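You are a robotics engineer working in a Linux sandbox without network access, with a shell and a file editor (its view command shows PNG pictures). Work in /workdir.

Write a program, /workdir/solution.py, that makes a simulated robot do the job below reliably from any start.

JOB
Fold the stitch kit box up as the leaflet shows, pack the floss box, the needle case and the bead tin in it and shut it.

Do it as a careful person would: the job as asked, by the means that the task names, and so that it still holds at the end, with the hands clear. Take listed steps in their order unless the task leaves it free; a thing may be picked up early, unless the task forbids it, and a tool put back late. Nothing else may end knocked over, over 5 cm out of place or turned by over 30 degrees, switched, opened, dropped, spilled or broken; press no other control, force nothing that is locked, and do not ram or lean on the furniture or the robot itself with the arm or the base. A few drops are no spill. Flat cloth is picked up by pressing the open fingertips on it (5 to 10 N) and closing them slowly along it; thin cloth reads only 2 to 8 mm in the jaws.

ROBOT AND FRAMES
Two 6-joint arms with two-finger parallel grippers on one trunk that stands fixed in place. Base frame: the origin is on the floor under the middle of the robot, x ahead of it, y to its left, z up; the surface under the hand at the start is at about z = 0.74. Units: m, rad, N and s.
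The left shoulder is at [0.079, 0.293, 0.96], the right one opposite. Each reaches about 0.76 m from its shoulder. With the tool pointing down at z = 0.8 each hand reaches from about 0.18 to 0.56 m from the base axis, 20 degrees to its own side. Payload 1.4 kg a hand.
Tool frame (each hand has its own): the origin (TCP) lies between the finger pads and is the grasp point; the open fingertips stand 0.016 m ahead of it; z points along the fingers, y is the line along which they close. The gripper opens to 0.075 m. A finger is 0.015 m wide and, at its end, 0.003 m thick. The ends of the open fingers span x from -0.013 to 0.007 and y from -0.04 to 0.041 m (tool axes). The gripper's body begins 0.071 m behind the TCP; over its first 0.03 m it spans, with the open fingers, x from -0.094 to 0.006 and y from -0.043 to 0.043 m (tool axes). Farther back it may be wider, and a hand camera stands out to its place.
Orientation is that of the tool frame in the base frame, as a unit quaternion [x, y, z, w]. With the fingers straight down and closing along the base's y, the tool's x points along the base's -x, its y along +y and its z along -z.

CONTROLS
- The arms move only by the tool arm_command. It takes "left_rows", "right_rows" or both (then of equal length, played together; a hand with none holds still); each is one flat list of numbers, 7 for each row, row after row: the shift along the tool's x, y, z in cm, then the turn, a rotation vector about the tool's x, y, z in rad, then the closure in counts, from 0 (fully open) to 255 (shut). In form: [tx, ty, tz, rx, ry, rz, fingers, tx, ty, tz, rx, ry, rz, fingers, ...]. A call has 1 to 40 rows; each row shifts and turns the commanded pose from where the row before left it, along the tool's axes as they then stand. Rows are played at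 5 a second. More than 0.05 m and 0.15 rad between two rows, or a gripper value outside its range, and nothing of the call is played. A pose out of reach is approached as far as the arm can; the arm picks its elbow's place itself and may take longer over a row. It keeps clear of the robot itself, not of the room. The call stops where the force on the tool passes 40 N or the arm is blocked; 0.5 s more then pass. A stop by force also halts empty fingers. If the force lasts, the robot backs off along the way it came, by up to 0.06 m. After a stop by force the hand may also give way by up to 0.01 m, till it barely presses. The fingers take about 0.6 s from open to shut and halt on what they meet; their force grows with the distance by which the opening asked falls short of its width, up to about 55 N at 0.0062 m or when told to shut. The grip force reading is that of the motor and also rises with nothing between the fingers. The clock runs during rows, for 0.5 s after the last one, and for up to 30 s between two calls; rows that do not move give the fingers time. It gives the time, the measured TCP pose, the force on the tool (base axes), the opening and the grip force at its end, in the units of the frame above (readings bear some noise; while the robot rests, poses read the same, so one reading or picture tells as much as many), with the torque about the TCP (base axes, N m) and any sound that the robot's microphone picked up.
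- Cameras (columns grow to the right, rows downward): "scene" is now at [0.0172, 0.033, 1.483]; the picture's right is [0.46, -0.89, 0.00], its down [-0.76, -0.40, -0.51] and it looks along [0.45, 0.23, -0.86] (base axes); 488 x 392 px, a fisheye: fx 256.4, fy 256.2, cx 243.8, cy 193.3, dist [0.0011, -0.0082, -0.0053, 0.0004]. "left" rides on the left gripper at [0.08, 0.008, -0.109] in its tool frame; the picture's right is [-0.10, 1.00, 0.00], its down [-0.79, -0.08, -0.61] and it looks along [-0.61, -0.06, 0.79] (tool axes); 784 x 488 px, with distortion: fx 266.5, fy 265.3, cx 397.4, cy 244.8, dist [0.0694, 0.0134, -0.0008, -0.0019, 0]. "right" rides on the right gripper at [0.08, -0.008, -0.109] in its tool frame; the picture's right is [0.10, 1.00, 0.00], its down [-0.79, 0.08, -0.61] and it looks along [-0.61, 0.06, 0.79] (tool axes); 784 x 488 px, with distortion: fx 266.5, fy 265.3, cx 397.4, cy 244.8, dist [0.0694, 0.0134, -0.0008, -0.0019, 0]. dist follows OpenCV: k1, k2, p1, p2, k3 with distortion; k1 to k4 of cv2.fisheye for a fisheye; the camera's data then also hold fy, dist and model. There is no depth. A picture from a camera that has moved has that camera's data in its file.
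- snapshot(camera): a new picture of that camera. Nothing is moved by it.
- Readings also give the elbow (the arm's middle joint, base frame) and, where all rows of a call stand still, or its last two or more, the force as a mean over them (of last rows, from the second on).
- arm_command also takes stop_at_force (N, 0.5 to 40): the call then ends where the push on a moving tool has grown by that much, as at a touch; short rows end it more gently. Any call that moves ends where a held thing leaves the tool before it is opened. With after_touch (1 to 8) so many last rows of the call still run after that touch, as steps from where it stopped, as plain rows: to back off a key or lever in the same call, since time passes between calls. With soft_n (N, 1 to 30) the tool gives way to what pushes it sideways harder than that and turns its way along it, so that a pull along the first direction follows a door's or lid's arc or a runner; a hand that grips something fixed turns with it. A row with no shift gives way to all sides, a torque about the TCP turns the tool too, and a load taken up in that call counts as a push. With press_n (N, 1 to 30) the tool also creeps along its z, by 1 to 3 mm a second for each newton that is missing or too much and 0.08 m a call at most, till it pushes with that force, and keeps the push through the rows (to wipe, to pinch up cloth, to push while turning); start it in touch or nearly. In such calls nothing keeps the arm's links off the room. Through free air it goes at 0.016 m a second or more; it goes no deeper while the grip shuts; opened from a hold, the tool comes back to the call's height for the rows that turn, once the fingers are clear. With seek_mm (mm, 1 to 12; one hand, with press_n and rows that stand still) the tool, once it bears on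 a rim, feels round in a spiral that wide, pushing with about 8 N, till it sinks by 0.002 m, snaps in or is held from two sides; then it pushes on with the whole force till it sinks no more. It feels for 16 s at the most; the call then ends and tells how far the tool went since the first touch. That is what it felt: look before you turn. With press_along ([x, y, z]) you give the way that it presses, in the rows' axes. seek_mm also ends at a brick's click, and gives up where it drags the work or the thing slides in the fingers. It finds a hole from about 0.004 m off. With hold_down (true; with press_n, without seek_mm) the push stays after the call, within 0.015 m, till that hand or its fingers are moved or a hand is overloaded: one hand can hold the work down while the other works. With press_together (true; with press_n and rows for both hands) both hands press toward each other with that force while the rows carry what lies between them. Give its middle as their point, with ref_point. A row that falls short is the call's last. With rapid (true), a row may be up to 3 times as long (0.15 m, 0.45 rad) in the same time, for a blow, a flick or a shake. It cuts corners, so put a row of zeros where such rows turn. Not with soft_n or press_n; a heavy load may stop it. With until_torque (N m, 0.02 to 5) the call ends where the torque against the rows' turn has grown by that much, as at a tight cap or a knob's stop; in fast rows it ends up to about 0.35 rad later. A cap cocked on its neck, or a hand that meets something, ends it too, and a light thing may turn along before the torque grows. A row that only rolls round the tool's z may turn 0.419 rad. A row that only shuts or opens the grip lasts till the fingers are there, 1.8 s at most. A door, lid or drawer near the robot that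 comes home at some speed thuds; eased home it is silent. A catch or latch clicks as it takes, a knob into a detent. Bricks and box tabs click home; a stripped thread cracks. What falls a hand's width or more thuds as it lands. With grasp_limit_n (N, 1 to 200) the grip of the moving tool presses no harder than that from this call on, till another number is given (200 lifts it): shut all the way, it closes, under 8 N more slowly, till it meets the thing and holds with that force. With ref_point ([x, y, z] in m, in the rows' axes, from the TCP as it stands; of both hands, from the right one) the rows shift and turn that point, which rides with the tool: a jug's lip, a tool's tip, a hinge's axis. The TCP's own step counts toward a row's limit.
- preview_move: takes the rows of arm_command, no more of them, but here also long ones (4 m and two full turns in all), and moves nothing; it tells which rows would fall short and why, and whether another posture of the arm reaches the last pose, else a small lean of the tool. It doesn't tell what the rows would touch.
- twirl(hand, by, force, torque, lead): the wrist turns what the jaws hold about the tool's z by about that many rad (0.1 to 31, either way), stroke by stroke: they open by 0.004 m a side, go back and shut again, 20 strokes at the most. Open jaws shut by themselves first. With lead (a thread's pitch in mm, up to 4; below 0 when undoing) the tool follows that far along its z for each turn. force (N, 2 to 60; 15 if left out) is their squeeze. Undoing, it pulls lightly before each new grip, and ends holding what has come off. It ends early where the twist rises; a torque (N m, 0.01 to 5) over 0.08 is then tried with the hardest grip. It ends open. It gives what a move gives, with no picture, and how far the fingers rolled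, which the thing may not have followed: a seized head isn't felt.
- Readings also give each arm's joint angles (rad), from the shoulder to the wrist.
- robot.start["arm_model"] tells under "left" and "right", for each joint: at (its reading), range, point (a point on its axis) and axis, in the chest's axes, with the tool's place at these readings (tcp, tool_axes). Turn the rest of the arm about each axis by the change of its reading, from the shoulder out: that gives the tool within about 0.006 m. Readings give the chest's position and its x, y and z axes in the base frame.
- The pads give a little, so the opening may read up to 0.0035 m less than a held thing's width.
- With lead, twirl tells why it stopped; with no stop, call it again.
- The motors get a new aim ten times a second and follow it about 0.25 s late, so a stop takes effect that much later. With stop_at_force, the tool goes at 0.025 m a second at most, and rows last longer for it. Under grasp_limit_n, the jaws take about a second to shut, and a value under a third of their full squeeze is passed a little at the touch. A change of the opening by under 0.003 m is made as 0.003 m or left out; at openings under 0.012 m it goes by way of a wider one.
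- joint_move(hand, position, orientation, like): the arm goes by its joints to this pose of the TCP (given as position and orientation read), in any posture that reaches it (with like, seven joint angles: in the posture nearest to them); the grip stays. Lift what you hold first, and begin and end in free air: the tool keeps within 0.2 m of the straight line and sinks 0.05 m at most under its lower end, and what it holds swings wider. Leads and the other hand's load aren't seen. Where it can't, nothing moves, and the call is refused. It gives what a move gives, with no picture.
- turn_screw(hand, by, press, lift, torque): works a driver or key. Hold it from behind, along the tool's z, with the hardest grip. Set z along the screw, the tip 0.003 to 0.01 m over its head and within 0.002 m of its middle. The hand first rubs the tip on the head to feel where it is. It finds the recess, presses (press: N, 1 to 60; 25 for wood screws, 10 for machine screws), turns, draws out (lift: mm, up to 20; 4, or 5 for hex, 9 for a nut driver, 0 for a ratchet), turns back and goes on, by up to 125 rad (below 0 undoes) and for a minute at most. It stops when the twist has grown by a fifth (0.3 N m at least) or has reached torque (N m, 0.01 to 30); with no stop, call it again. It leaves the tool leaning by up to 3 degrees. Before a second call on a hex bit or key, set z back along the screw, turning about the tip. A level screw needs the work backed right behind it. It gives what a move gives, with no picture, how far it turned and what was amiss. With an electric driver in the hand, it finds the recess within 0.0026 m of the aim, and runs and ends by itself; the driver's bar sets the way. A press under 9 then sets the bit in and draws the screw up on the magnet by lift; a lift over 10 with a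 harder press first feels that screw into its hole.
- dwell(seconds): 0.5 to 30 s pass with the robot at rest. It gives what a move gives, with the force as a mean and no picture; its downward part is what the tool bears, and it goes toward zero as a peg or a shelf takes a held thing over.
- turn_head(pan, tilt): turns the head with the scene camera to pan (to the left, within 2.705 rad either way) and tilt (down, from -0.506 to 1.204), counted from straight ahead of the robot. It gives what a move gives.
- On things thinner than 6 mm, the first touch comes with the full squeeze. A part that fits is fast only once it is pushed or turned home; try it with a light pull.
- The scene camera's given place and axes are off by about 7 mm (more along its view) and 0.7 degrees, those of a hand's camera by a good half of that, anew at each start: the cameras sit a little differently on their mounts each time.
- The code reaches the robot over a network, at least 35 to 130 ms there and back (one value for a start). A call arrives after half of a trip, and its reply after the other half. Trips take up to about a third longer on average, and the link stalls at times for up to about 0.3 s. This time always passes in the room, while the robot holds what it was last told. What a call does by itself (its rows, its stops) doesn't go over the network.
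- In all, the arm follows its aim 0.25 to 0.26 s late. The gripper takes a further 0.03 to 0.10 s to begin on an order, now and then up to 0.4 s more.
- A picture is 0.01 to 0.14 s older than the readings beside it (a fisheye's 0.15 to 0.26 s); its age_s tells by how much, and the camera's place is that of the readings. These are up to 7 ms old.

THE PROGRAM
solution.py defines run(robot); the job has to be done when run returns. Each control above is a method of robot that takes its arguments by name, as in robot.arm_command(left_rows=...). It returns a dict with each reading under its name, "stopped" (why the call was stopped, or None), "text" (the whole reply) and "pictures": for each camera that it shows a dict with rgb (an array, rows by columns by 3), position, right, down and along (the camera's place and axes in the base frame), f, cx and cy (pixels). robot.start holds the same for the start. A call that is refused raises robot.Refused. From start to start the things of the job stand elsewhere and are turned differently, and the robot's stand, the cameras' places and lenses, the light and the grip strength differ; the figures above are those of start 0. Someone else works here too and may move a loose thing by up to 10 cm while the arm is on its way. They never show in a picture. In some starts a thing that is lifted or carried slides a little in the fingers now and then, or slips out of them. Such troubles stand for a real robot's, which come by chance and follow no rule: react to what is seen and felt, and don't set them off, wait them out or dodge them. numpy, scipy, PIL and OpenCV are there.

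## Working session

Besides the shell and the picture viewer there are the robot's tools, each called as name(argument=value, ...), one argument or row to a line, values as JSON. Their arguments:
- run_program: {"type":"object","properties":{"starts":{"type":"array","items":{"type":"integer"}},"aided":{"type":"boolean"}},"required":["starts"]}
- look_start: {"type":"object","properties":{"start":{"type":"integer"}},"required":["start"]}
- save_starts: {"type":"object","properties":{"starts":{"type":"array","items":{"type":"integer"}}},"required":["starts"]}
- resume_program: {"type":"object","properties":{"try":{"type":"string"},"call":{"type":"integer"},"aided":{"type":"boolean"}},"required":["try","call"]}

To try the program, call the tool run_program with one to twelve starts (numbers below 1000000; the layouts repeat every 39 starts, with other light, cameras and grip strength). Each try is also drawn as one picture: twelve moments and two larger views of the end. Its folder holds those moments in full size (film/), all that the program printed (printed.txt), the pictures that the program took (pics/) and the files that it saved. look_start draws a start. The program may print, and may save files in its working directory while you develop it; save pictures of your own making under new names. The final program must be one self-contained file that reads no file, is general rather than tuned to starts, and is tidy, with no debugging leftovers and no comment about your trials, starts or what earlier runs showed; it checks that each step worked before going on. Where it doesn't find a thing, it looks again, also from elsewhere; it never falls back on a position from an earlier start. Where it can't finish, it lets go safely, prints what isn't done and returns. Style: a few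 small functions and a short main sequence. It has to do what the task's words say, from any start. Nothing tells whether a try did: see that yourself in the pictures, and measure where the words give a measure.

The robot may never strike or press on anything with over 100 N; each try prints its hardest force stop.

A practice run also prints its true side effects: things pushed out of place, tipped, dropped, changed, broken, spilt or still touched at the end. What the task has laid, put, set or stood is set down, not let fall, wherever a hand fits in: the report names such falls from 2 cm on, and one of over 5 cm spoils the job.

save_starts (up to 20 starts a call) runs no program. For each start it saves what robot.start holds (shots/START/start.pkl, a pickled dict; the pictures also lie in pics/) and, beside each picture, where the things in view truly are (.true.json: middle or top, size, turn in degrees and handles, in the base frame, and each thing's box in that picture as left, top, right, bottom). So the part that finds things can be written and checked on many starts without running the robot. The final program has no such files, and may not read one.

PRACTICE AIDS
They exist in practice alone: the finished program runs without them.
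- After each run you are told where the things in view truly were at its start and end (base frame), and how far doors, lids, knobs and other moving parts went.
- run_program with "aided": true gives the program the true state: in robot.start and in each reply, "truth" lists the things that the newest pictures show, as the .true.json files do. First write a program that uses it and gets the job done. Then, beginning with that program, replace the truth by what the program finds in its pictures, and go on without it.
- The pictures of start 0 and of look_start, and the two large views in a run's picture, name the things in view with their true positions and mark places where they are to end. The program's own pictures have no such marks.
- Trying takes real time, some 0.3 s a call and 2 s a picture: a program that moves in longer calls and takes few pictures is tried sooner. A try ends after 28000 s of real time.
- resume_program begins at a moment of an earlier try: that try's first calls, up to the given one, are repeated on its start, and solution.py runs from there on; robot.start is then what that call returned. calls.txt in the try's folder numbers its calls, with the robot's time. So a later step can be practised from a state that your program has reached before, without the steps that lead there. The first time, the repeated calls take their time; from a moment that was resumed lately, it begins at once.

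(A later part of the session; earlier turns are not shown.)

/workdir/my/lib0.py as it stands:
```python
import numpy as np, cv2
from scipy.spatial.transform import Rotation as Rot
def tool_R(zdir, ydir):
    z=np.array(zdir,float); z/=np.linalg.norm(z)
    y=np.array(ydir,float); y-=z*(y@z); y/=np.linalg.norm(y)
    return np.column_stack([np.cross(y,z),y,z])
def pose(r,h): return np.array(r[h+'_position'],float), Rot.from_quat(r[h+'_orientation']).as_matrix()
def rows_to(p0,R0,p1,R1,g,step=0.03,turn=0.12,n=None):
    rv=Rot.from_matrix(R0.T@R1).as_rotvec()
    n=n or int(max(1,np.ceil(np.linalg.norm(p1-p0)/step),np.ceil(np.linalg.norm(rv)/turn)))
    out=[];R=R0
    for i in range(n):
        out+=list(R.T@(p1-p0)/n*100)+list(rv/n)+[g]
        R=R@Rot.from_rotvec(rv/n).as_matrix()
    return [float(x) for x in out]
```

View /workdir/my/a.png

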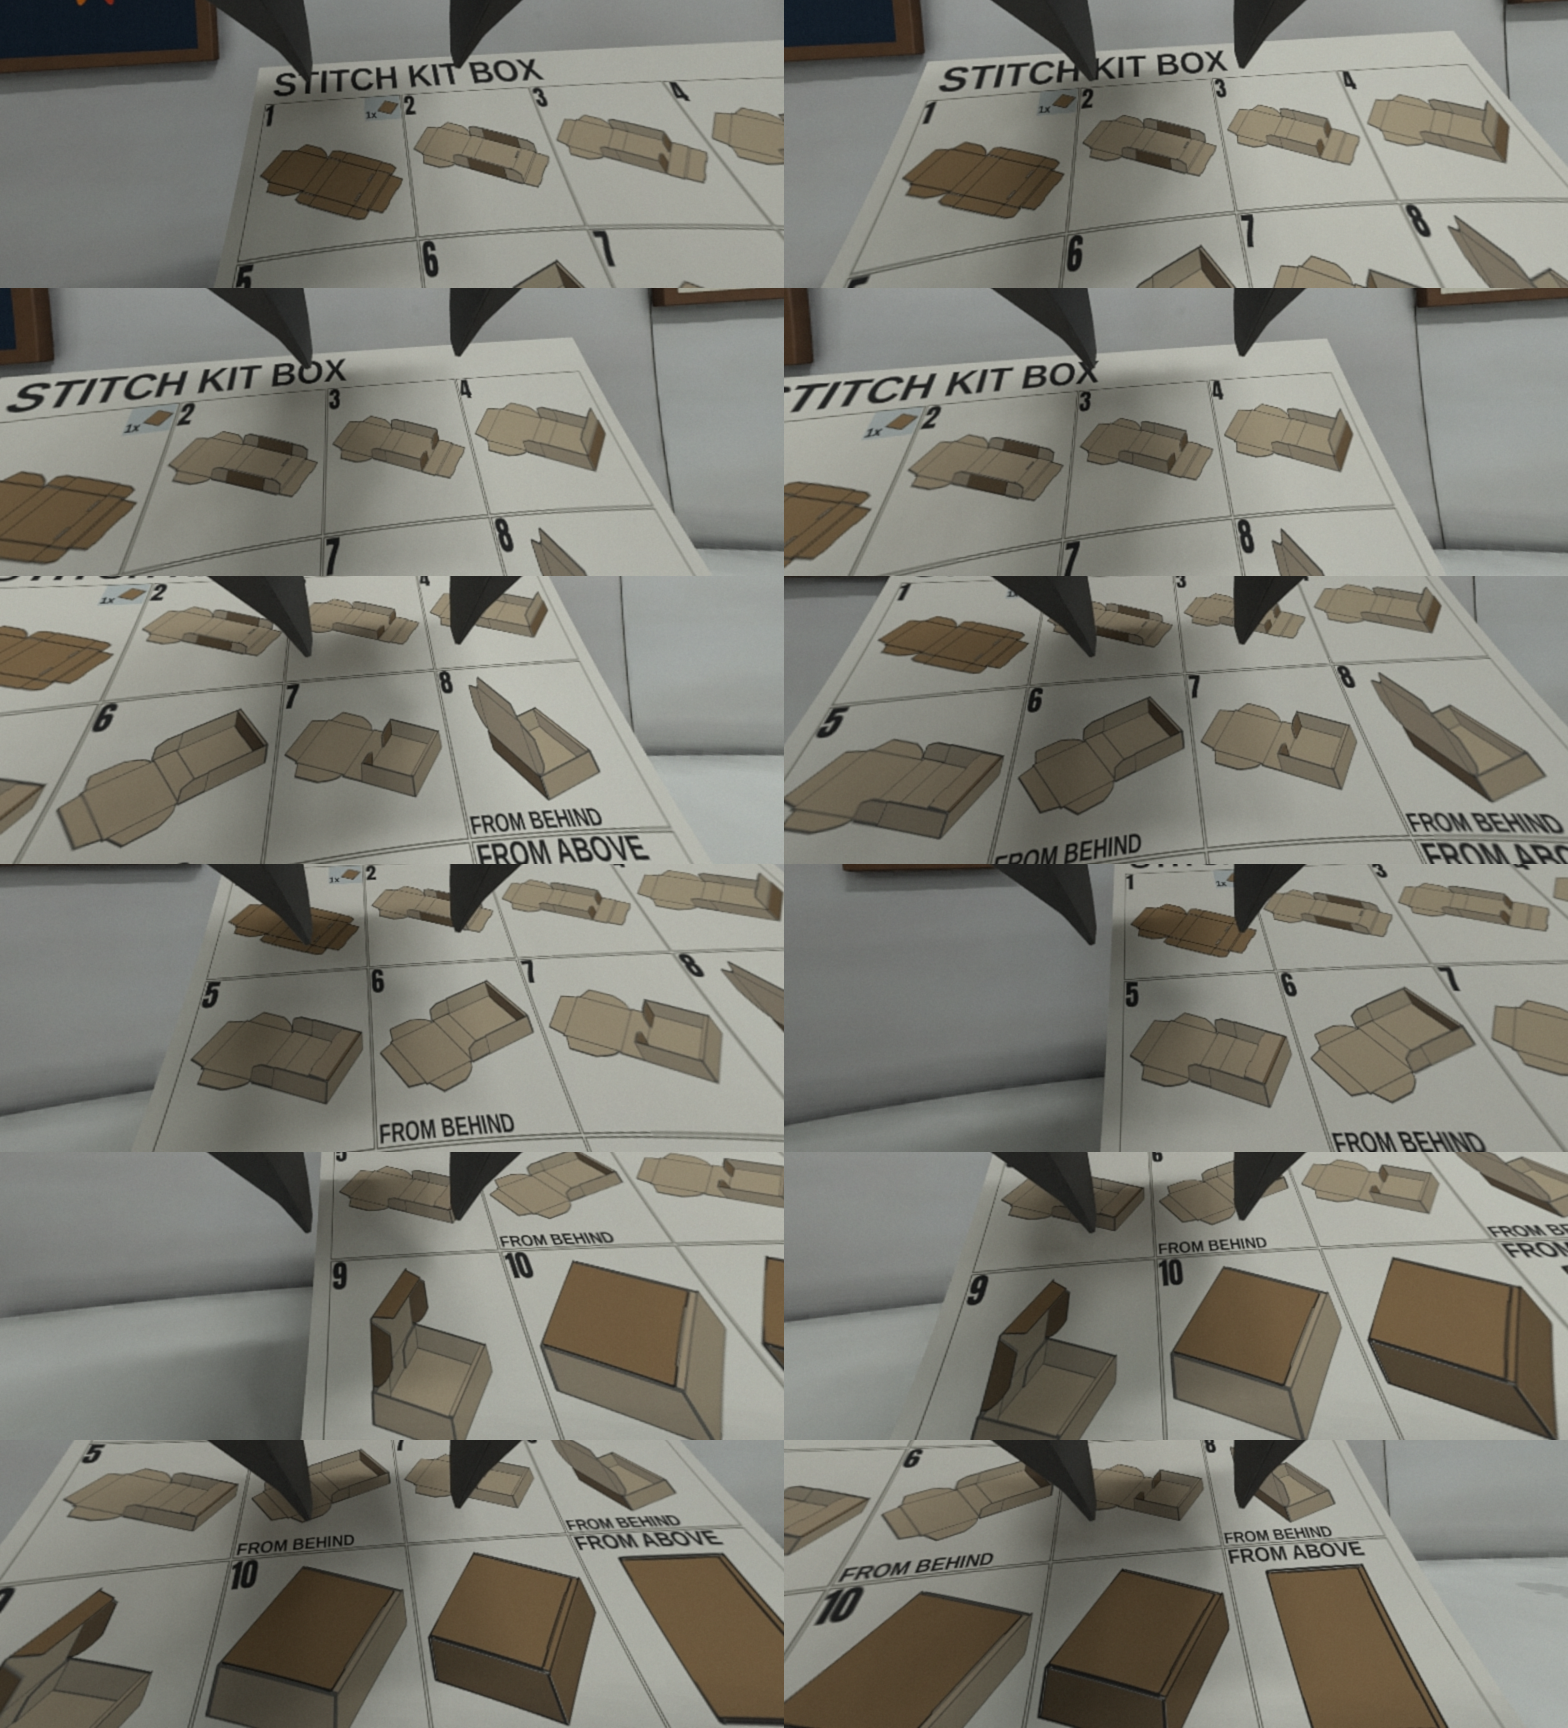

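```bash
cd /workdir; pip list 2>/dev/null | head -50; cat > my/geo.py <<'E'
import json,numpy as np,collections
acc=collections.defaultdict(list)
for i in range(39):
    T={}
    for c in ['scene','left','right']:
        for t in json.load(open(f'shots/{i}/pics/000_{c}.true.json'))['things']:
            T[t['name']]=t
    b=T['stitch kit box']; c=np.array(b['centre'][:2])
    # yaw from far pivots
    a=np.radians(b['yaw'])
    R=np.array([[np.cos(a),-np.sin(a)],[np.sin(a),np.cos(a)]])
    for n,t in T.items():
        if 'pivot' in t:
            acc[n].append(np.r_[R.T@(np.array(t['pivot'][:2])-c),R.T@(np.array(t['centre'][:2])-c), R.T@(np.array(t['handles'][0][:2])-c) if 'handles' in t else [0,0]])
np.set_printoptions(precision=1,suppress=True)
for n,v in sorted(acc.items()):
    print(f'{n:35s}',len(v),np.mean(v,0)*1000,np.std(v,0)*1000)
E
python3 my/geo.py
cat my/lib0.py > solution.py; cat >> solution.py <<'E'
def run(robot):
    r=robot.start
    print(r.keys())
    p,R=pose(r,'left')
    T=[([0.33,0.25,1.0],1)]+[([x,y,0.84],1) for x,y in [(0.33,0.1),(0.33,0.25),(0.33,0.4),(0.45,0.4),(0.45,0.25),(0.45,0.1)]]
    for tgt,s in T:
        p1=np.array(tgt);R1=tool_R([0,0,-1],[0,1,0])
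        r=robot.arm_command(left_rows=rows_to(p,R,p1,R1,0))
        print(r['left_position'],r['stopped'], len(r.get('truth',[])))
        p,R=p1,R1
        if s: r=robot.snapshot(camera='left'); print(r.keys())
    print(r['truth'])
    # look at the right hand's fingers
    pr,Rr=pose(robot.start,'right')
    p1=np.array([0.36,0.14,0.95]);R1=tool_R([0,-0.6,-0.8],[1,0,0])
    r=robot.arm_command(left_rows=rows_to(p,R,p1,R1,0)); p,R=p1,R1
    print(r['text'])
    for yd,g in [([0,1,0],0),([0,1,0],255),([-1,1,0],255),([-1,0,0],255),([-1,0,0],0)]:
        p1=np.array([0.36,0.04,0.88]);R1=tool_R([0,0.0,-1],yd)
        p1=np.array([0.36,-0.0,0.92])
        r=robot.arm_command(right_rows=rows_to(pr,Rr,p1,R1,g)+[0,0,0,0,0,0,g]*3); pr,Rr=p1,R1
        print(r['text'])
        robot.snapshot(camera='left')
    robot.snapshot(camera='right')
E
```

```text
stitch kit box back wall            39 [-0.  71.6 -0.1 95.8  0.   0. ] [0.6 0.4 0.7 0.4 0.  0. ]
stitch kit box front wall           39 [ -0.  -71.7   0.1 -95.8   0.    0. ] [0.5 0.4 0.7 0.4 0.  0. ]
stitch kit box inner wall           35 [  -0.  -126.5    0.  -150.1   -0.  -165.7] [0.8 0.4 1.  0.4 0.9 0.4]
stitch kit box left back ear        37 [-111.3   68.1 -110.5   95.2 -100.9  115.7] [0.5 0.7 0.7 0.6 0.8 0.6]
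stitch kit box left front ear       36 [-111.2  -68.3 -110.6  -97.5 -100.8 -120.2] [0.5 0.6 0.7 0.6 0.8 0.5]
stitch kit box left lid wing        32 [ -82.1  186.4 -100.1  189.2 -114.1  200.4] [1.1 0.5 1.1 0.5 1.1 0.7]
stitch kit box left side            39 [ -86.6   -0.  -110.7   -0.1    0.     0. ] [0.4 0.6 0.5 0.6 0.  0. ]
stitch kit box lid                  37 [  0.  119.6   0.1 186.2   0.    0. ] [0.7 0.5 1.  0.4 0.  0. ]
stitch kit box lid flap             9 [ -0.1 252.5  -0.3 272.3  -0.1 284.4] [1.5 0.4 1.4 0.4 1.6 0.3]
stitch kit box right back ear       25 [111.1  68.2 110.3  95.3 106.2 115.7] [0.5 0.8 0.6 0.7 0.7 0.7]
stitch kit box right front ear      24 [ 111.3  -68.2  110.5  -97.5  106.3 -120.3] [0.6 0.7 0.7 0.7 0.7 0.7]
stitch kit box right lid wing       7 [ 81.9 186.3 100.  189.1 113.9 200.5] [0.9 0.7 0.9 0.5 0.9 0.8]
stitch kit box right side           35 [ 86.5  -0.  110.7   0.    0.    0. ] [0.4 0.6 0.4 0.8 0.  0. ]
stitch kit box wall top             35 [  -0.  -119.6   -0.  -123.2    0.     0. ] [0.8 0.4 0.7 0.4 0.  0. ]
```

run_program(
  starts=[0],
  aided=true,
)

```text
start 0: the program ran to its end; ended at 28 s after 26 calls; force stops 0; side effects: none; picture: runs/005_start0/film.png
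truly, at the start (base frame, m): stitch kit box middle [0.4, 0.207, 0.741], turned 4.0 degrees; floss box middle [0.424, -0.243, 0.75], turned 23.0 degrees; stitch kit box inside top [0.4, 0.209, 0.743], turned 4.0 degrees; needle case middle [0.5, -0.041, 0.748], turned -158.0 degrees; bead tin middle [0.31, -0.041, 0.749], turned 11.0 degrees; stitch kit box left side middle [0.289, 0.2, 0.741], turned to 0.0 degrees (shut 90.0, open 0.0); stitch kit box front wall middle [0.406, 0.112, 0.741], turned to -0.0 degrees (shut 90.0, open 0.0); stitch kit box left front ear middle [0.296, 0.103, 0.741], turned to -0.0 degrees (shut 90.0, open 0.0); stitch kit box wall top middle [0.408, 0.085, 0.741], turned to -0.0 degrees (shut 90.0, open 0.0); stitch kit box inner wall middle [0.41, 0.058, 0.741], turned to 0.0 degrees (shut 90.0, open 0.0); stitch kit box back wall middle [0.393, 0.303, 0.741], turned to -0.0 degrees (shut 90.0, open 0.0); stitch kit box left back ear middle [0.283, 0.295, 0.741], turned to 0.0 degrees (shut 90.0, open 0.0); stitch kit box right side middle [0.51, 0.215, 0.741], turned to 0.0 degrees (shut 90.0, open 0.0); stitch kit box right front ear middle [0.517, 0.118, 0.741], turned to -0.0 degrees (shut 90.0, open 0.0); stitch kit box right back ear middle [0.503, 0.31, 0.741], turned to 0.0 degrees (shut 90.0, open 0.0); stitch kit box lid middle [0.387, 0.393, 0.741], turned to 0.0 degrees (shut 90.0, open 0.0)
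truly, at the end (base frame, m): stitch kit box middle [0.4, 0.207, 0.741], turned 4.0 degrees; floss box middle [0.424, -0.243, 0.75], turned 23.0 degrees; stitch kit box inside top [0.4, 0.209, 0.743], turned 4.0 degrees; needle case middle [0.5, -0.041, 0.748], turned -158.0 degrees; bead tin middle [0.31, -0.041, 0.749], turned 11.0 degrees; stitch kit box inner wall middle [0.41, 0.058, 0.741], turned to 0.0 degrees (shut 90.0, open 0.0); stitch kit box wall top middle [0.408, 0.085, 0.741], turned to -0.0 degrees (shut 90.0, open 0.0); stitch kit box left front ear middle [0.296, 0.103, 0.741], turned to -0.0 degrees (shut 90.0, open 0.0); stitch kit box front wall middle [0.406, 0.112, 0.741], turned to -0.0 degrees (shut 90.0, open 0.0); stitch kit box left side middle [0.289, 0.2, 0.741], turned to 0.0 degrees (shut 90.0, open 0.0); stitch kit box right front ear middle [0.517, 0.118, 0.741], turned to -0.0 degrees (shut 90.0, open 0.0); stitch kit box back wall middle [0.393, 0.303, 0.741], turned to -0.0 degrees (shut 90.0, open 0.0); stitch kit box right side middle [0.51, 0.215, 0.741], turned to 0.0 degrees (shut 90.0, open 0.0); stitch kit box left back ear middle [0.283, 0.295, 0.741], turned to 0.0 degrees (shut 90.0, open 0.0); stitch kit box right back ear middle [0.503, 0.31, 0.741], turned to 0.0 degrees (shut 90.0, open 0.0); stitch kit box lid middle [0.387, 0.393, 0.741], turned to 0.0 degrees (shut 90.0, open 0.0)
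truly, parts that move: stitch kit box left side turns from 90 (shut) to 0 (open) degrees: 0 at the start, 0 to 0 on the way, 0 at the end; stitch kit box front wall turns from 90 (shut) to 0 (open) degrees: -0 at the start, -0 to -0 on the way, -0 at the end; stitch kit box left front ear turns from 90 (shut) to 0 (open) degrees: -0 at the start, -0 to -0 on the way, -0 at the end; stitch kit box wall top turns from 90 (shut) to 0 (open) degrees: -0 at the start, -0 to -0 on the way, -0 at the end; stitch kit box inner wall turns from 90 (shut) to 0 (open) degrees: 0 at the start, 0 to 0 on the way, 0 at the end; stitch kit box back wall turns from 90 (shut) to 0 (open) degrees: -0 at the start, -0 to -0 on the way, -0 at the end; stitch kit box left back ear turns from 90 (shut) to 0 (open) degrees: 0 at the start, 0 to 0 on the way, 0 at the end; stitch kit box right side turns from 90 (shut) to 0 (open) degrees: 0 at the start, 0 to 0 on the way, 0 at the end
.965, -1.192]
left_elbow: [0.109, 0.2839, 1.2219]
right_position: [0.3599, -0.0008, 0.9217]
right_orientation: [-0.38, 0.925, 0.0, 0.002]
right_ft_force: [-0.3, -0.7, 0.3]
right_mean force: [1.42, 1.48, 0.54]
right_wrist_torque: [0.0, 0.02, -0.01]
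right_grip_width: 0.0
right_gripper_force: 41.3
right_joint angles: [0.785, 0.836, 0.0, 0.874, 1.428, 1.573, 0.005]
right_elbow: [0.2129, -0.1469, 1.1371]
right joints allow a turn about the tool's z of: [2.094, -0.349]
chest position: [-0.0001, 0.0001, 0.9601]
chest axes: [[1.0, 0.0, 0.0], [0.0, 1.0, 0.0], [0.0, 0.0, 1.0]]
head pan, tilt: [0.482, 1.038]
time_s: 25.9
left_position: [0.361, 0.1407, 0.9489]
left_orientation: [0.671, 0.672, -0.223, 0.221]
left_ft_force: [0.8, 0.2, -0.2]
left_wrist_torque: [0.0, -0.01, 0.02]
left_grip_width: 0.0749
left_gripper_force: 0.0
left_joint angles: [0.307, 0.119, 0.0, 1.857, 0.948, 0.965, -1.192]
left_elbow: [0.109, 0.2839, 1.2219]
right_position: [0.3604, -0.0014, 0.9171]
right_orientation: [-0.552, 0.834, -0.002, -0.004]
right_ft_force: [3.6, 2.5, 0.9]
right_wrist_torque: [-0.03, 0.03, 0.0]
right_grip_width: 0.0
right_gripper_force: 40.6
right_joint angles: [0.819, 0.831, 0.0, 0.902, 1.415, 1.573, -0.351]
right_elbow: [0.2071, -0.143, 1.1381]
right hand out of reach, approached as far as the arm can: row 4 (row 4: the arm would meet the other arm; short by 0.0 m and 0.052 rad)
right joints allow a turn about the tool's z of: [2.443, 0.0]
chest position: [-0.0001, 0.0001, 0.9601]
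chest axes: [[1.0, 0.0, 0.0], [0.0, 1.0, 0.0], [0.0, 0.0, 1.0]]
head pan, tilt: [0.482, 1.038]
time_s: 27.9
left_position: [0.361, 0.1407, 0.9489]
left_orientation: [0.671, 0.672, -0.223, 0.221]
left_ft_force: [-0.1, -1.1, -0.7]
left_mean force: [0.6, -0.43, -0.26]
left_wrist_torque: [0.06, -0.01, 0.02]
left_grip_width: 0.0749
left_gripper_force: 0.1
left_joint angles: [0.307, 0.119, 0.0, 1.857, 0.948, 0.965, -1.192]
left_elbow: [0.109, 0.2839, 1.2219]
right_position: [0.3599, -0.0009, 0.9172]
right_orientation: [-0.555, 0.832, -0.002, -0.004]
right_ft_force: [2.7, 2.0, 0.9]
right_mean force: [1.88, 1.86, 0.56]
right_wrist_torque: [0.03, -0.01, 0.0]
right_grip_width: 0.0745
right_gripper_force: 0.2
right_joint angles: [0.82, 0.831, 0.0, 0.902, 1.415, 1.573, -0.356]
right_elbow: [0.2071, -0.143, 1.1381]
right joints allow a turn about the tool's z of: [2.443, 0.0]
chest position: [-0.0001, 0.0001, 0.9601]
chest axes: [[1.0, 0.0, 0.0], [0.0, 1.0, 0.0], [0.0, 0.0, 1.0]]
head pan, tilt: [0.482, 1.038]
```

```bash
cd /workdir; head -c 3000 runs/005_start0/printed.txt; ls runs/005_start0/pics | grep png; python3 -c "
import cv2,numpy as np,glob
fs=sorted(glob.glob('runs/005_start0/pics/*_left.png'))[1:]
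ims=[cv2.rotate(cv2.imread(f),cv2.ROTATE_180) for f in fs]
cv2.imwrite('my/a.png',np.vstack([np.hstack(ims[i*2:i*2+2]) for i in range(3)]))
cv2.imwrite('my/b.png',np.vstack([np.hstack(ims[i*2:i*2+2]) for i in range(3,6)]))
"
```

```text
dict_keys(['stopped', 'text', 'time_s', 'left_position', 'left_orientation', 'left_ft_force', 'left_wrist_torque', 'left_grip_width', 'left_gripper_force', 'left_joint angles', 'left_elbow', 'right_position', 'right_orientation', 'right_ft_force', 'right_wrist_torque', 'right_grip_width', 'right_gripper_force', 'right_joint angles', 'right_elbow', 'chest position', 'chest axes', 'head pan, tilt', 'truth', 'pictures', 'arm_model'])
[0.3307, 0.2479, 0.9993] None 16
dict_keys(['stopped', 'text', 'taken', 'truth', 'pictures'])
[0.3296, 0.1027, 0.8421] None 16
dict_keys(['stopped', 'text', 'taken', 'truth', 'pictures'])
[0.3311, 0.2497, 0.8391] None 16
dict_keys(['stopped', 'text', 'taken', 'truth', 'pictures'])
[0.3277, 0.3986, 0.841] None 16
dict_keys(['stopped', 'text', 'taken', 'truth', 'pictures'])
[0.448, 0.4017, 0.842] None 16
dict_keys(['stopped', 'text', 'taken', 'truth', 'pictures'])
[0.4479, 0.2516, 0.8404] None 16
dict_keys(['stopped', 'text', 'taken', 'truth', 'pictures'])
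[0.4491, 0.0996, 0.8408] None 16
dict_keys(['stopped', 'text', 'taken', 'truth', 'pictures'])
[{'name': 'stitch kit box', 'centre': [0.4, 0.207, 0.741], 'size': [0.173, 0.143, 0.003], 'yaw': 4.0, 'tilt': 0, 'foot_top_z': [0.74, 0.743]}, {'name': 'floss box', 'centre': [0.424, -0.243, 0.75], 'size': [0.075, 0.042, 0.02], 'yaw': 23.0, 'tilt': 0, 'foot_top_z': [0.74, 0.76]}, {'name': 'stitch kit box inside', 'top': [0.4, 0.209, 0.743], 'size': [0.146, 0.106], 'yaw': 4.0}, {'name': 'needle case', 'centre': [0.5, -0.041, 0.748], 'size': [0.06, 0.032, 0.017], 'yaw': -158.0, 'tilt': 0, 'foot_top_z': [0.74, 0.757]}, {'name': 'bead tin', 'centre': [0.31, -0.041, 0.749], 'size': [0.044, 0.044, 0.018], 'yaw': 11.0, 'tilt': 0, 'foot_top_z': [0.74, 0.758]}, {'name': 'stitch kit box wall top', 'centre': [0.408, 0.085, 0.741], 'moves': 'turns', 'axis': [-1.0, -0.07, 0.0], 'pivot': [0.408, 0.088, 0.741], 'now': -0.0, 'shut_open': [90.0, 0.0]}, {'name': 'stitch kit box front wall', 'centre': [0.406, 0.112, 0.741], 'moves': 'turns', 'axis': [-1.0, -0.07, 0.0], 'pivot': [0.405, 0.136, 0.741], 'now': -0.0, 'shut_open': [90.0, 0.0]}, {'name': 'stitch kit box inner wall', 'centre': [0.41, 0.058, 0.741], 'handles': [[0.411, 0.042, 0.741]], 'moves': 'turns', 'axis': [-1.0, -0.07, 0.0], 'pivot': [0.408, 0.081, 0.741], 'now': 0.0, 'shut_open': [90.0, 0.0]}, {'name': 'stitch kit box right front ear', 'centre': [0.517, 0.118, 0.741], 'handles': [[0.514, 0.095, 0.741]], 'moves': 'turns', 'axis': [-1.0, -0.07, 0.0], 'pivot': [0.515, 0.147, 0.741], 'now': -0.0, 'shut_open': [90.0, 0.0]}, {'name': 'stitch kit box right side', 'centre': [0.51, 0.215, 0.741], 'moves': 'turns', 'axis': [0.07, -1.0, 0.0], 'pivot': [0.486, 0.213, 0.741], 'now': 0.0, 'shut_open': [90.0, 0.0]}, {'name': 'stitch kit box left front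 ear', 'centre': [0.296, 0.103, 0.741], 'handles': [[0.307, 0.081, 0.741]], 'moves': 'turns', 'axis': [-1.0, -0.07, 0.0], 'pivot': [0.293, 0.132, 0.741], 'now': -0.0, 'shut_open': [90.0, 0.0]}, {'nam000_left.png
000_right.png
000_scene.png
002_left.png
004_left.png
007_left.png
009_left.png
011_left.png
014_left.png
016_left.png
020_left.png
022_left.png
025_left.png
027_left.png
029_left.png
030_right.png
```

View /workdir/my/a.png

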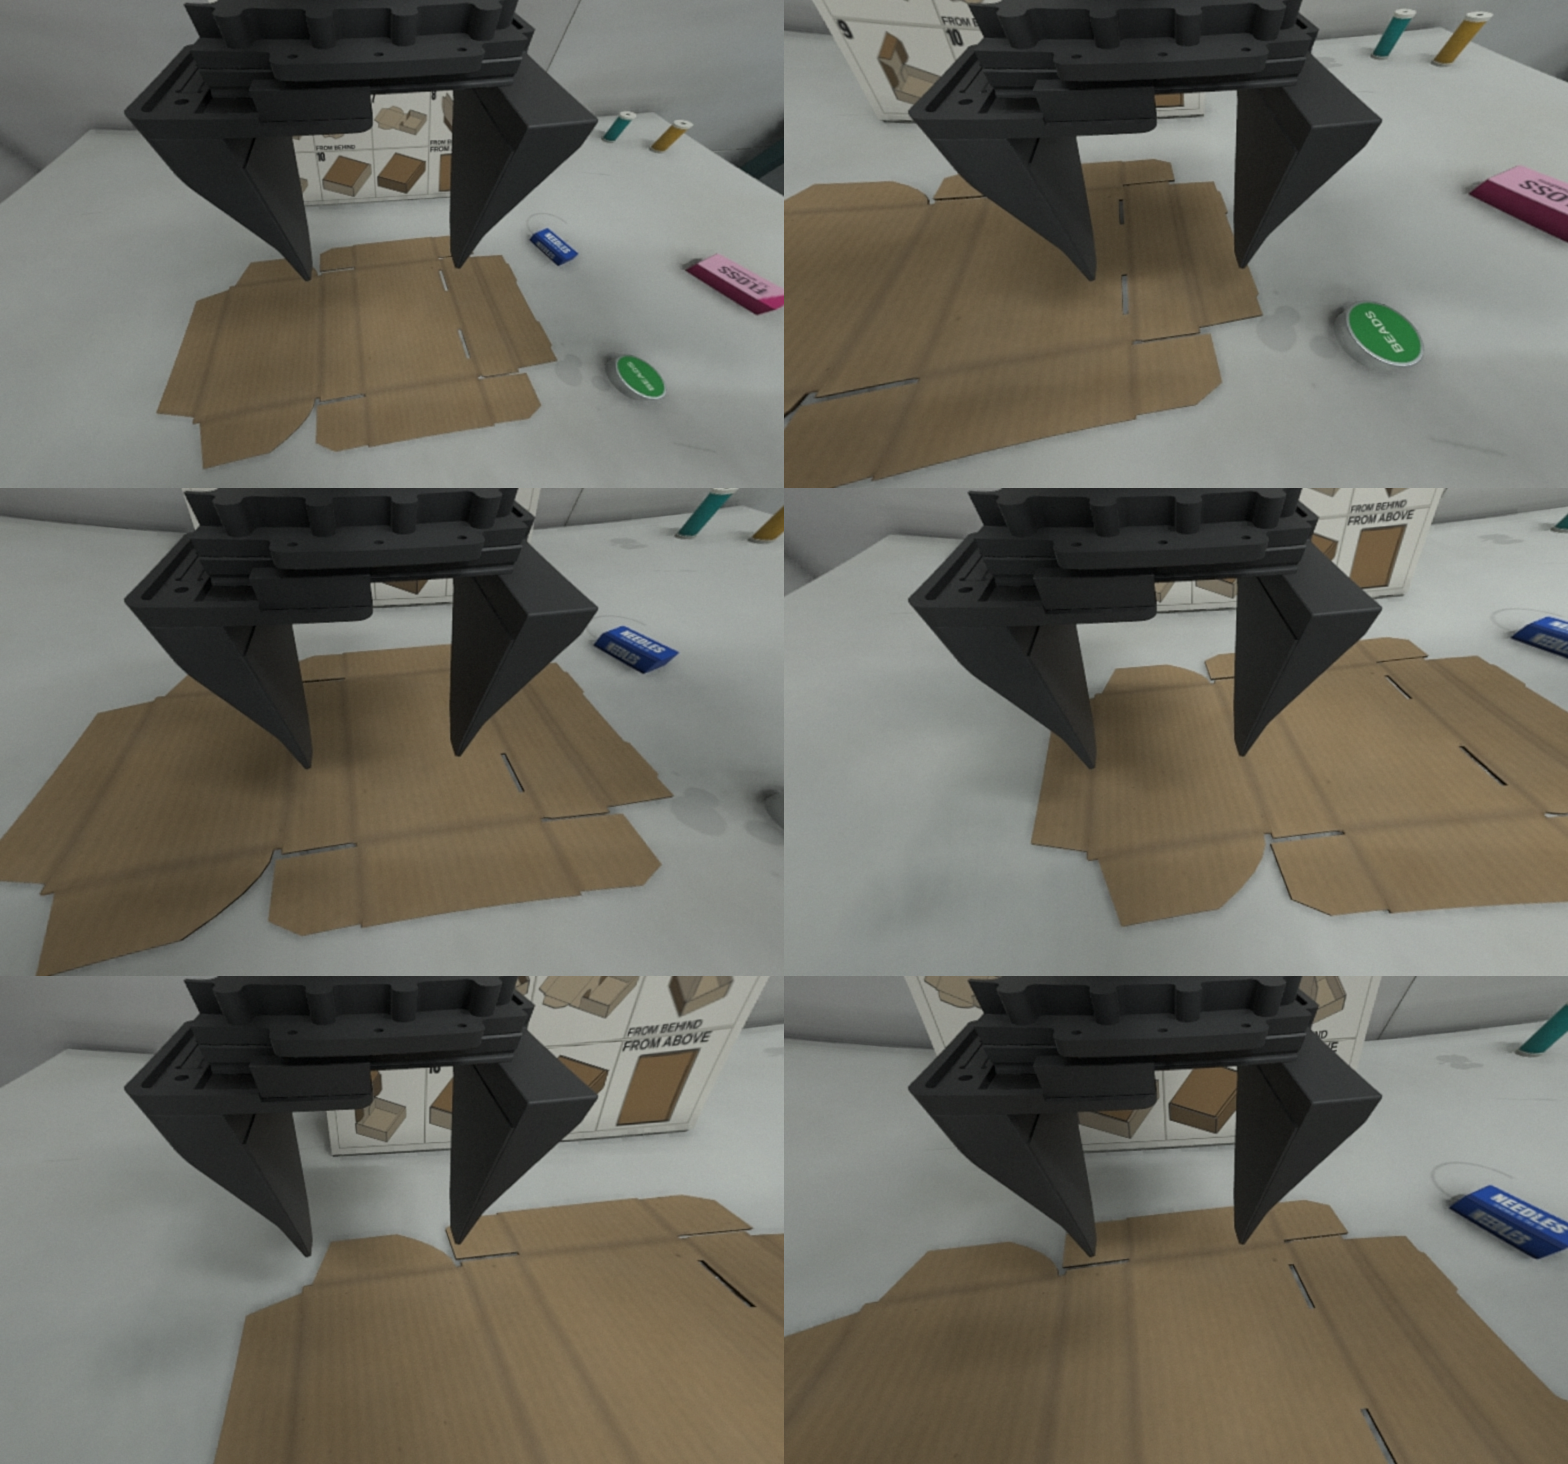

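View /workdir/my/b.png

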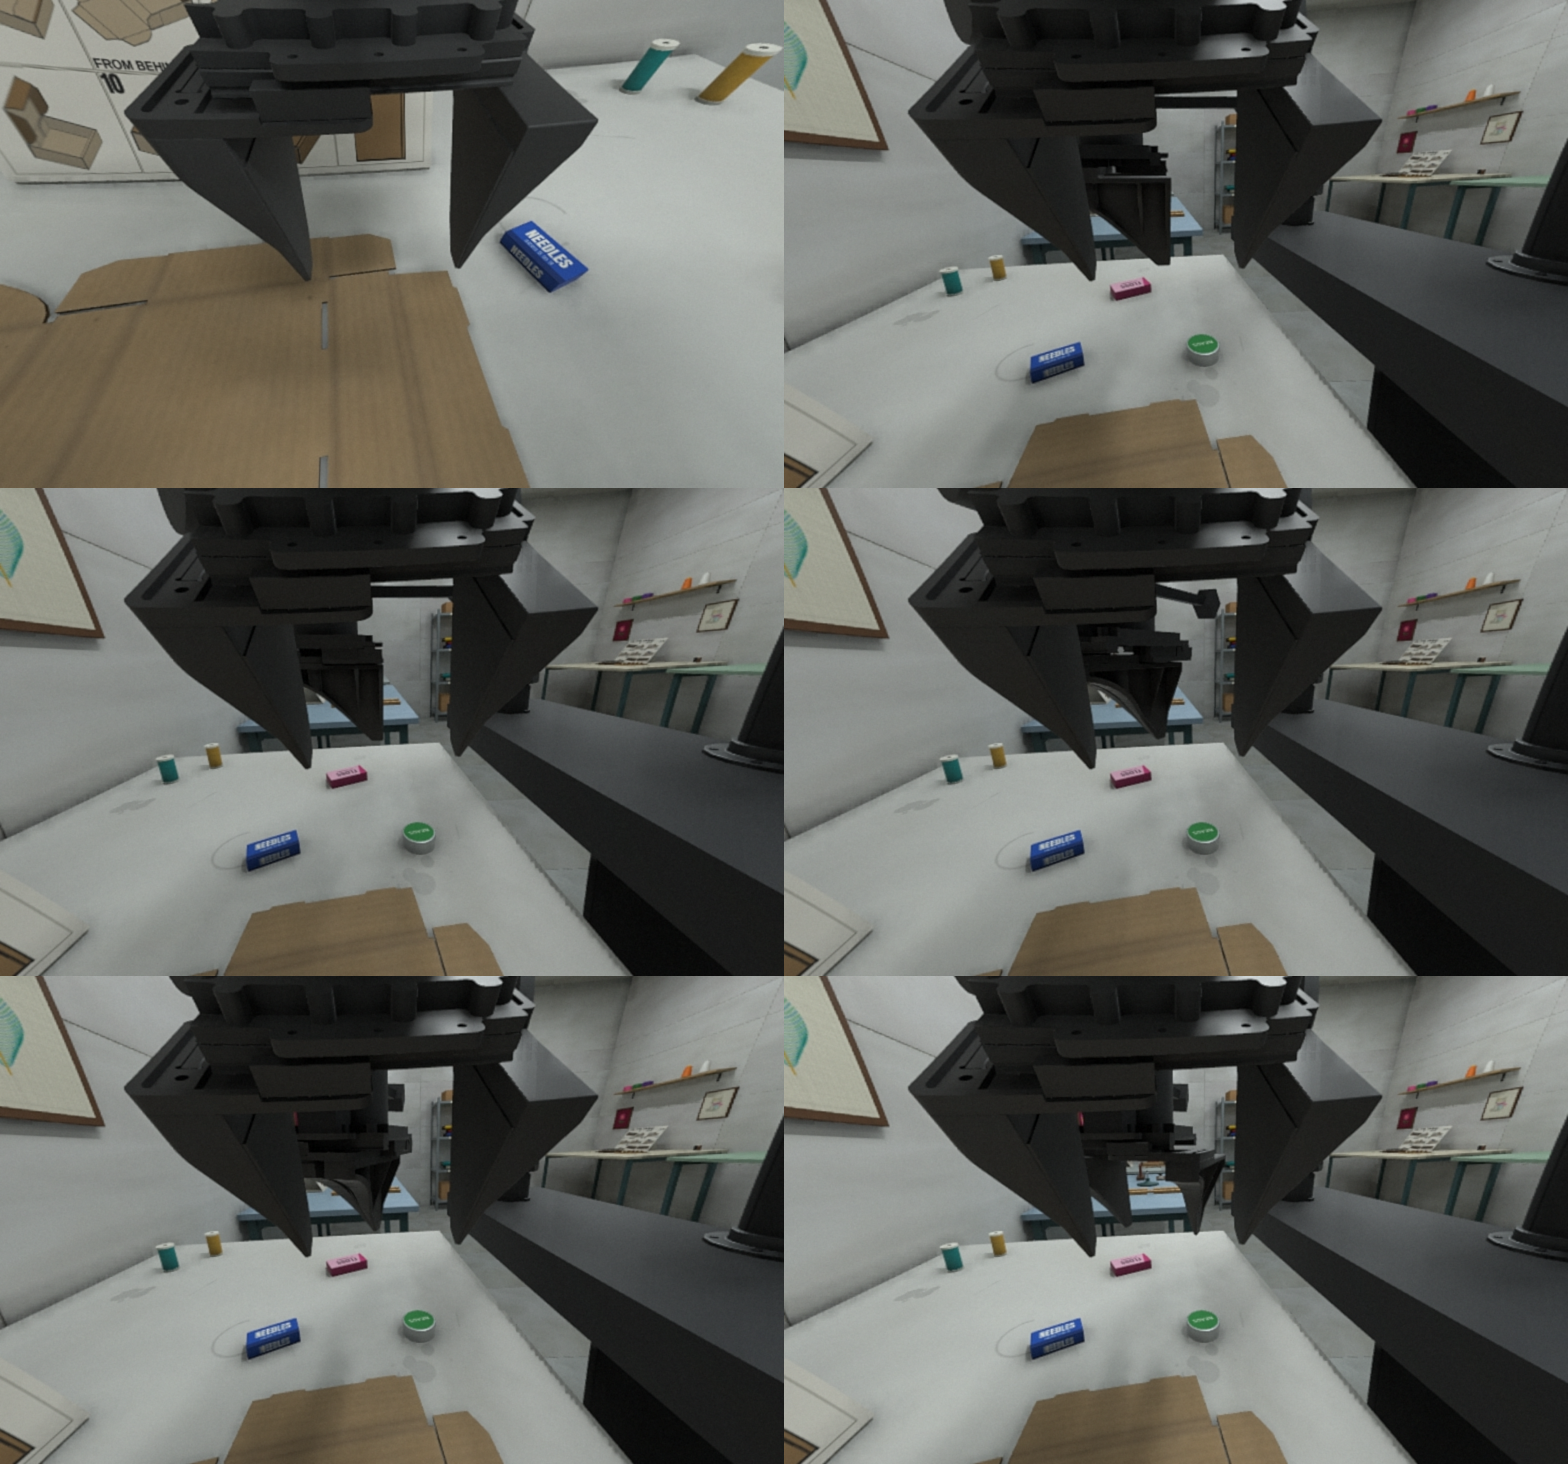

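```bash
cd /workdir; cat > my/cam.py <<'E'
import numpy as np, cv2, json
from scipy.spatial.transform import Rotation as Rot
def load(f):
    c=json.load(open(f.replace('.png','.json'))); c['rgb']=cv2.imread(f)[:,:,::-1].copy(); return c
def campose(c):
    R=np.column_stack([c['right'],c['down'],c['along']]); U,_,V=np.linalg.svd(R)
    T=np.eye(4);T[:3,:3]=U@V;T[:3,3]=c['position'];return T
def proj(c,T,P):
    q=(np.asarray(P)-T[:3,3])@T[:3,:3]
    x,y,z=q[...,0],q[...,1],q[...,2]; d=c['dist']
    if c['model']=='fisheye':
        r=np.hypot(x,y)+1e-12; t=np.arctan2(r,z); s=t*(1+d[0]*t**2+d[1]*t**4+d[2]*t**6+d[3]*t**8)/r
        a,b=x*s,y*s
    else:
        z=np.maximum(z,1e-3);x=x/z;y=y/z;r2=x*x+y*y;k=1+d[0]*r2+d[1]*r2**2+d[4]*r2**3
        a=x*k+2*d[2]*x*y+d[3]*(r2+2*x*x); b=y*k+d[2]*(r2+2*y*y)+2*d[3]*x*y
    return np.stack([a*c['f']+c['cx'],b*c['fy']+c['cy']],-1)
def boxT(x,y,yaw,z=0.743):
    T=np.eye(4);T[:3,:3]=Rot.from_euler('z',yaw,degrees=True).as_matrix();T[:3,3]=[x,y,z];return T
def rectify(c,T,B,s=3,ur=(-160,160),vr=(-200,320)):
    # picture x = v, picture y = u
    v,u=np.meshgrid(np.arange(vr[0]*s,vr[1]*s)/s/1000,np.arange(ur[0]*s,ur[1]*s)/s/1000)
    P=np.stack([u,v,0*u],-1)@B[:3,:3].T+B[:3,3]
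    m=proj(c,T,P).astype(np.float32)
    return cv2.remap(c['rgb'],m[...,0],m[...,1],cv2.INTER_CUBIC)
E
cat > my/t1.py <<'E'
import sys;sys.path.insert(0,'my')
from cam import *
B=boxT(0.3997,0.2073,4.0)
out=[]
for n in [2,4,7,9,11,14]:
    c=load(f'runs/005_start0/pics/{n:03d}_left.png')
    im=rectify(c,campose(c),B,s=1.8)
    for u in (-86.5,86.5): cv2.line(im,(0,int((u+160)*1.8)),(2000,int((u+160)*1.8)),(255,0,0),1)
    for v in (-123,-71.6,71.6,119.6,252.5): cv2.line(im,(int((v+200)*1.8),0),(int((v+200)*1.8),2000),(255,0,0),1)
    out.append(im[:,:,::-1])
cv2.imwrite('my/a.png',np.vstack([np.hstack(out[i*2:i*2+2]) for i in range(3)]))
E
python3 my/t1.py
```

```text
(no output)
```

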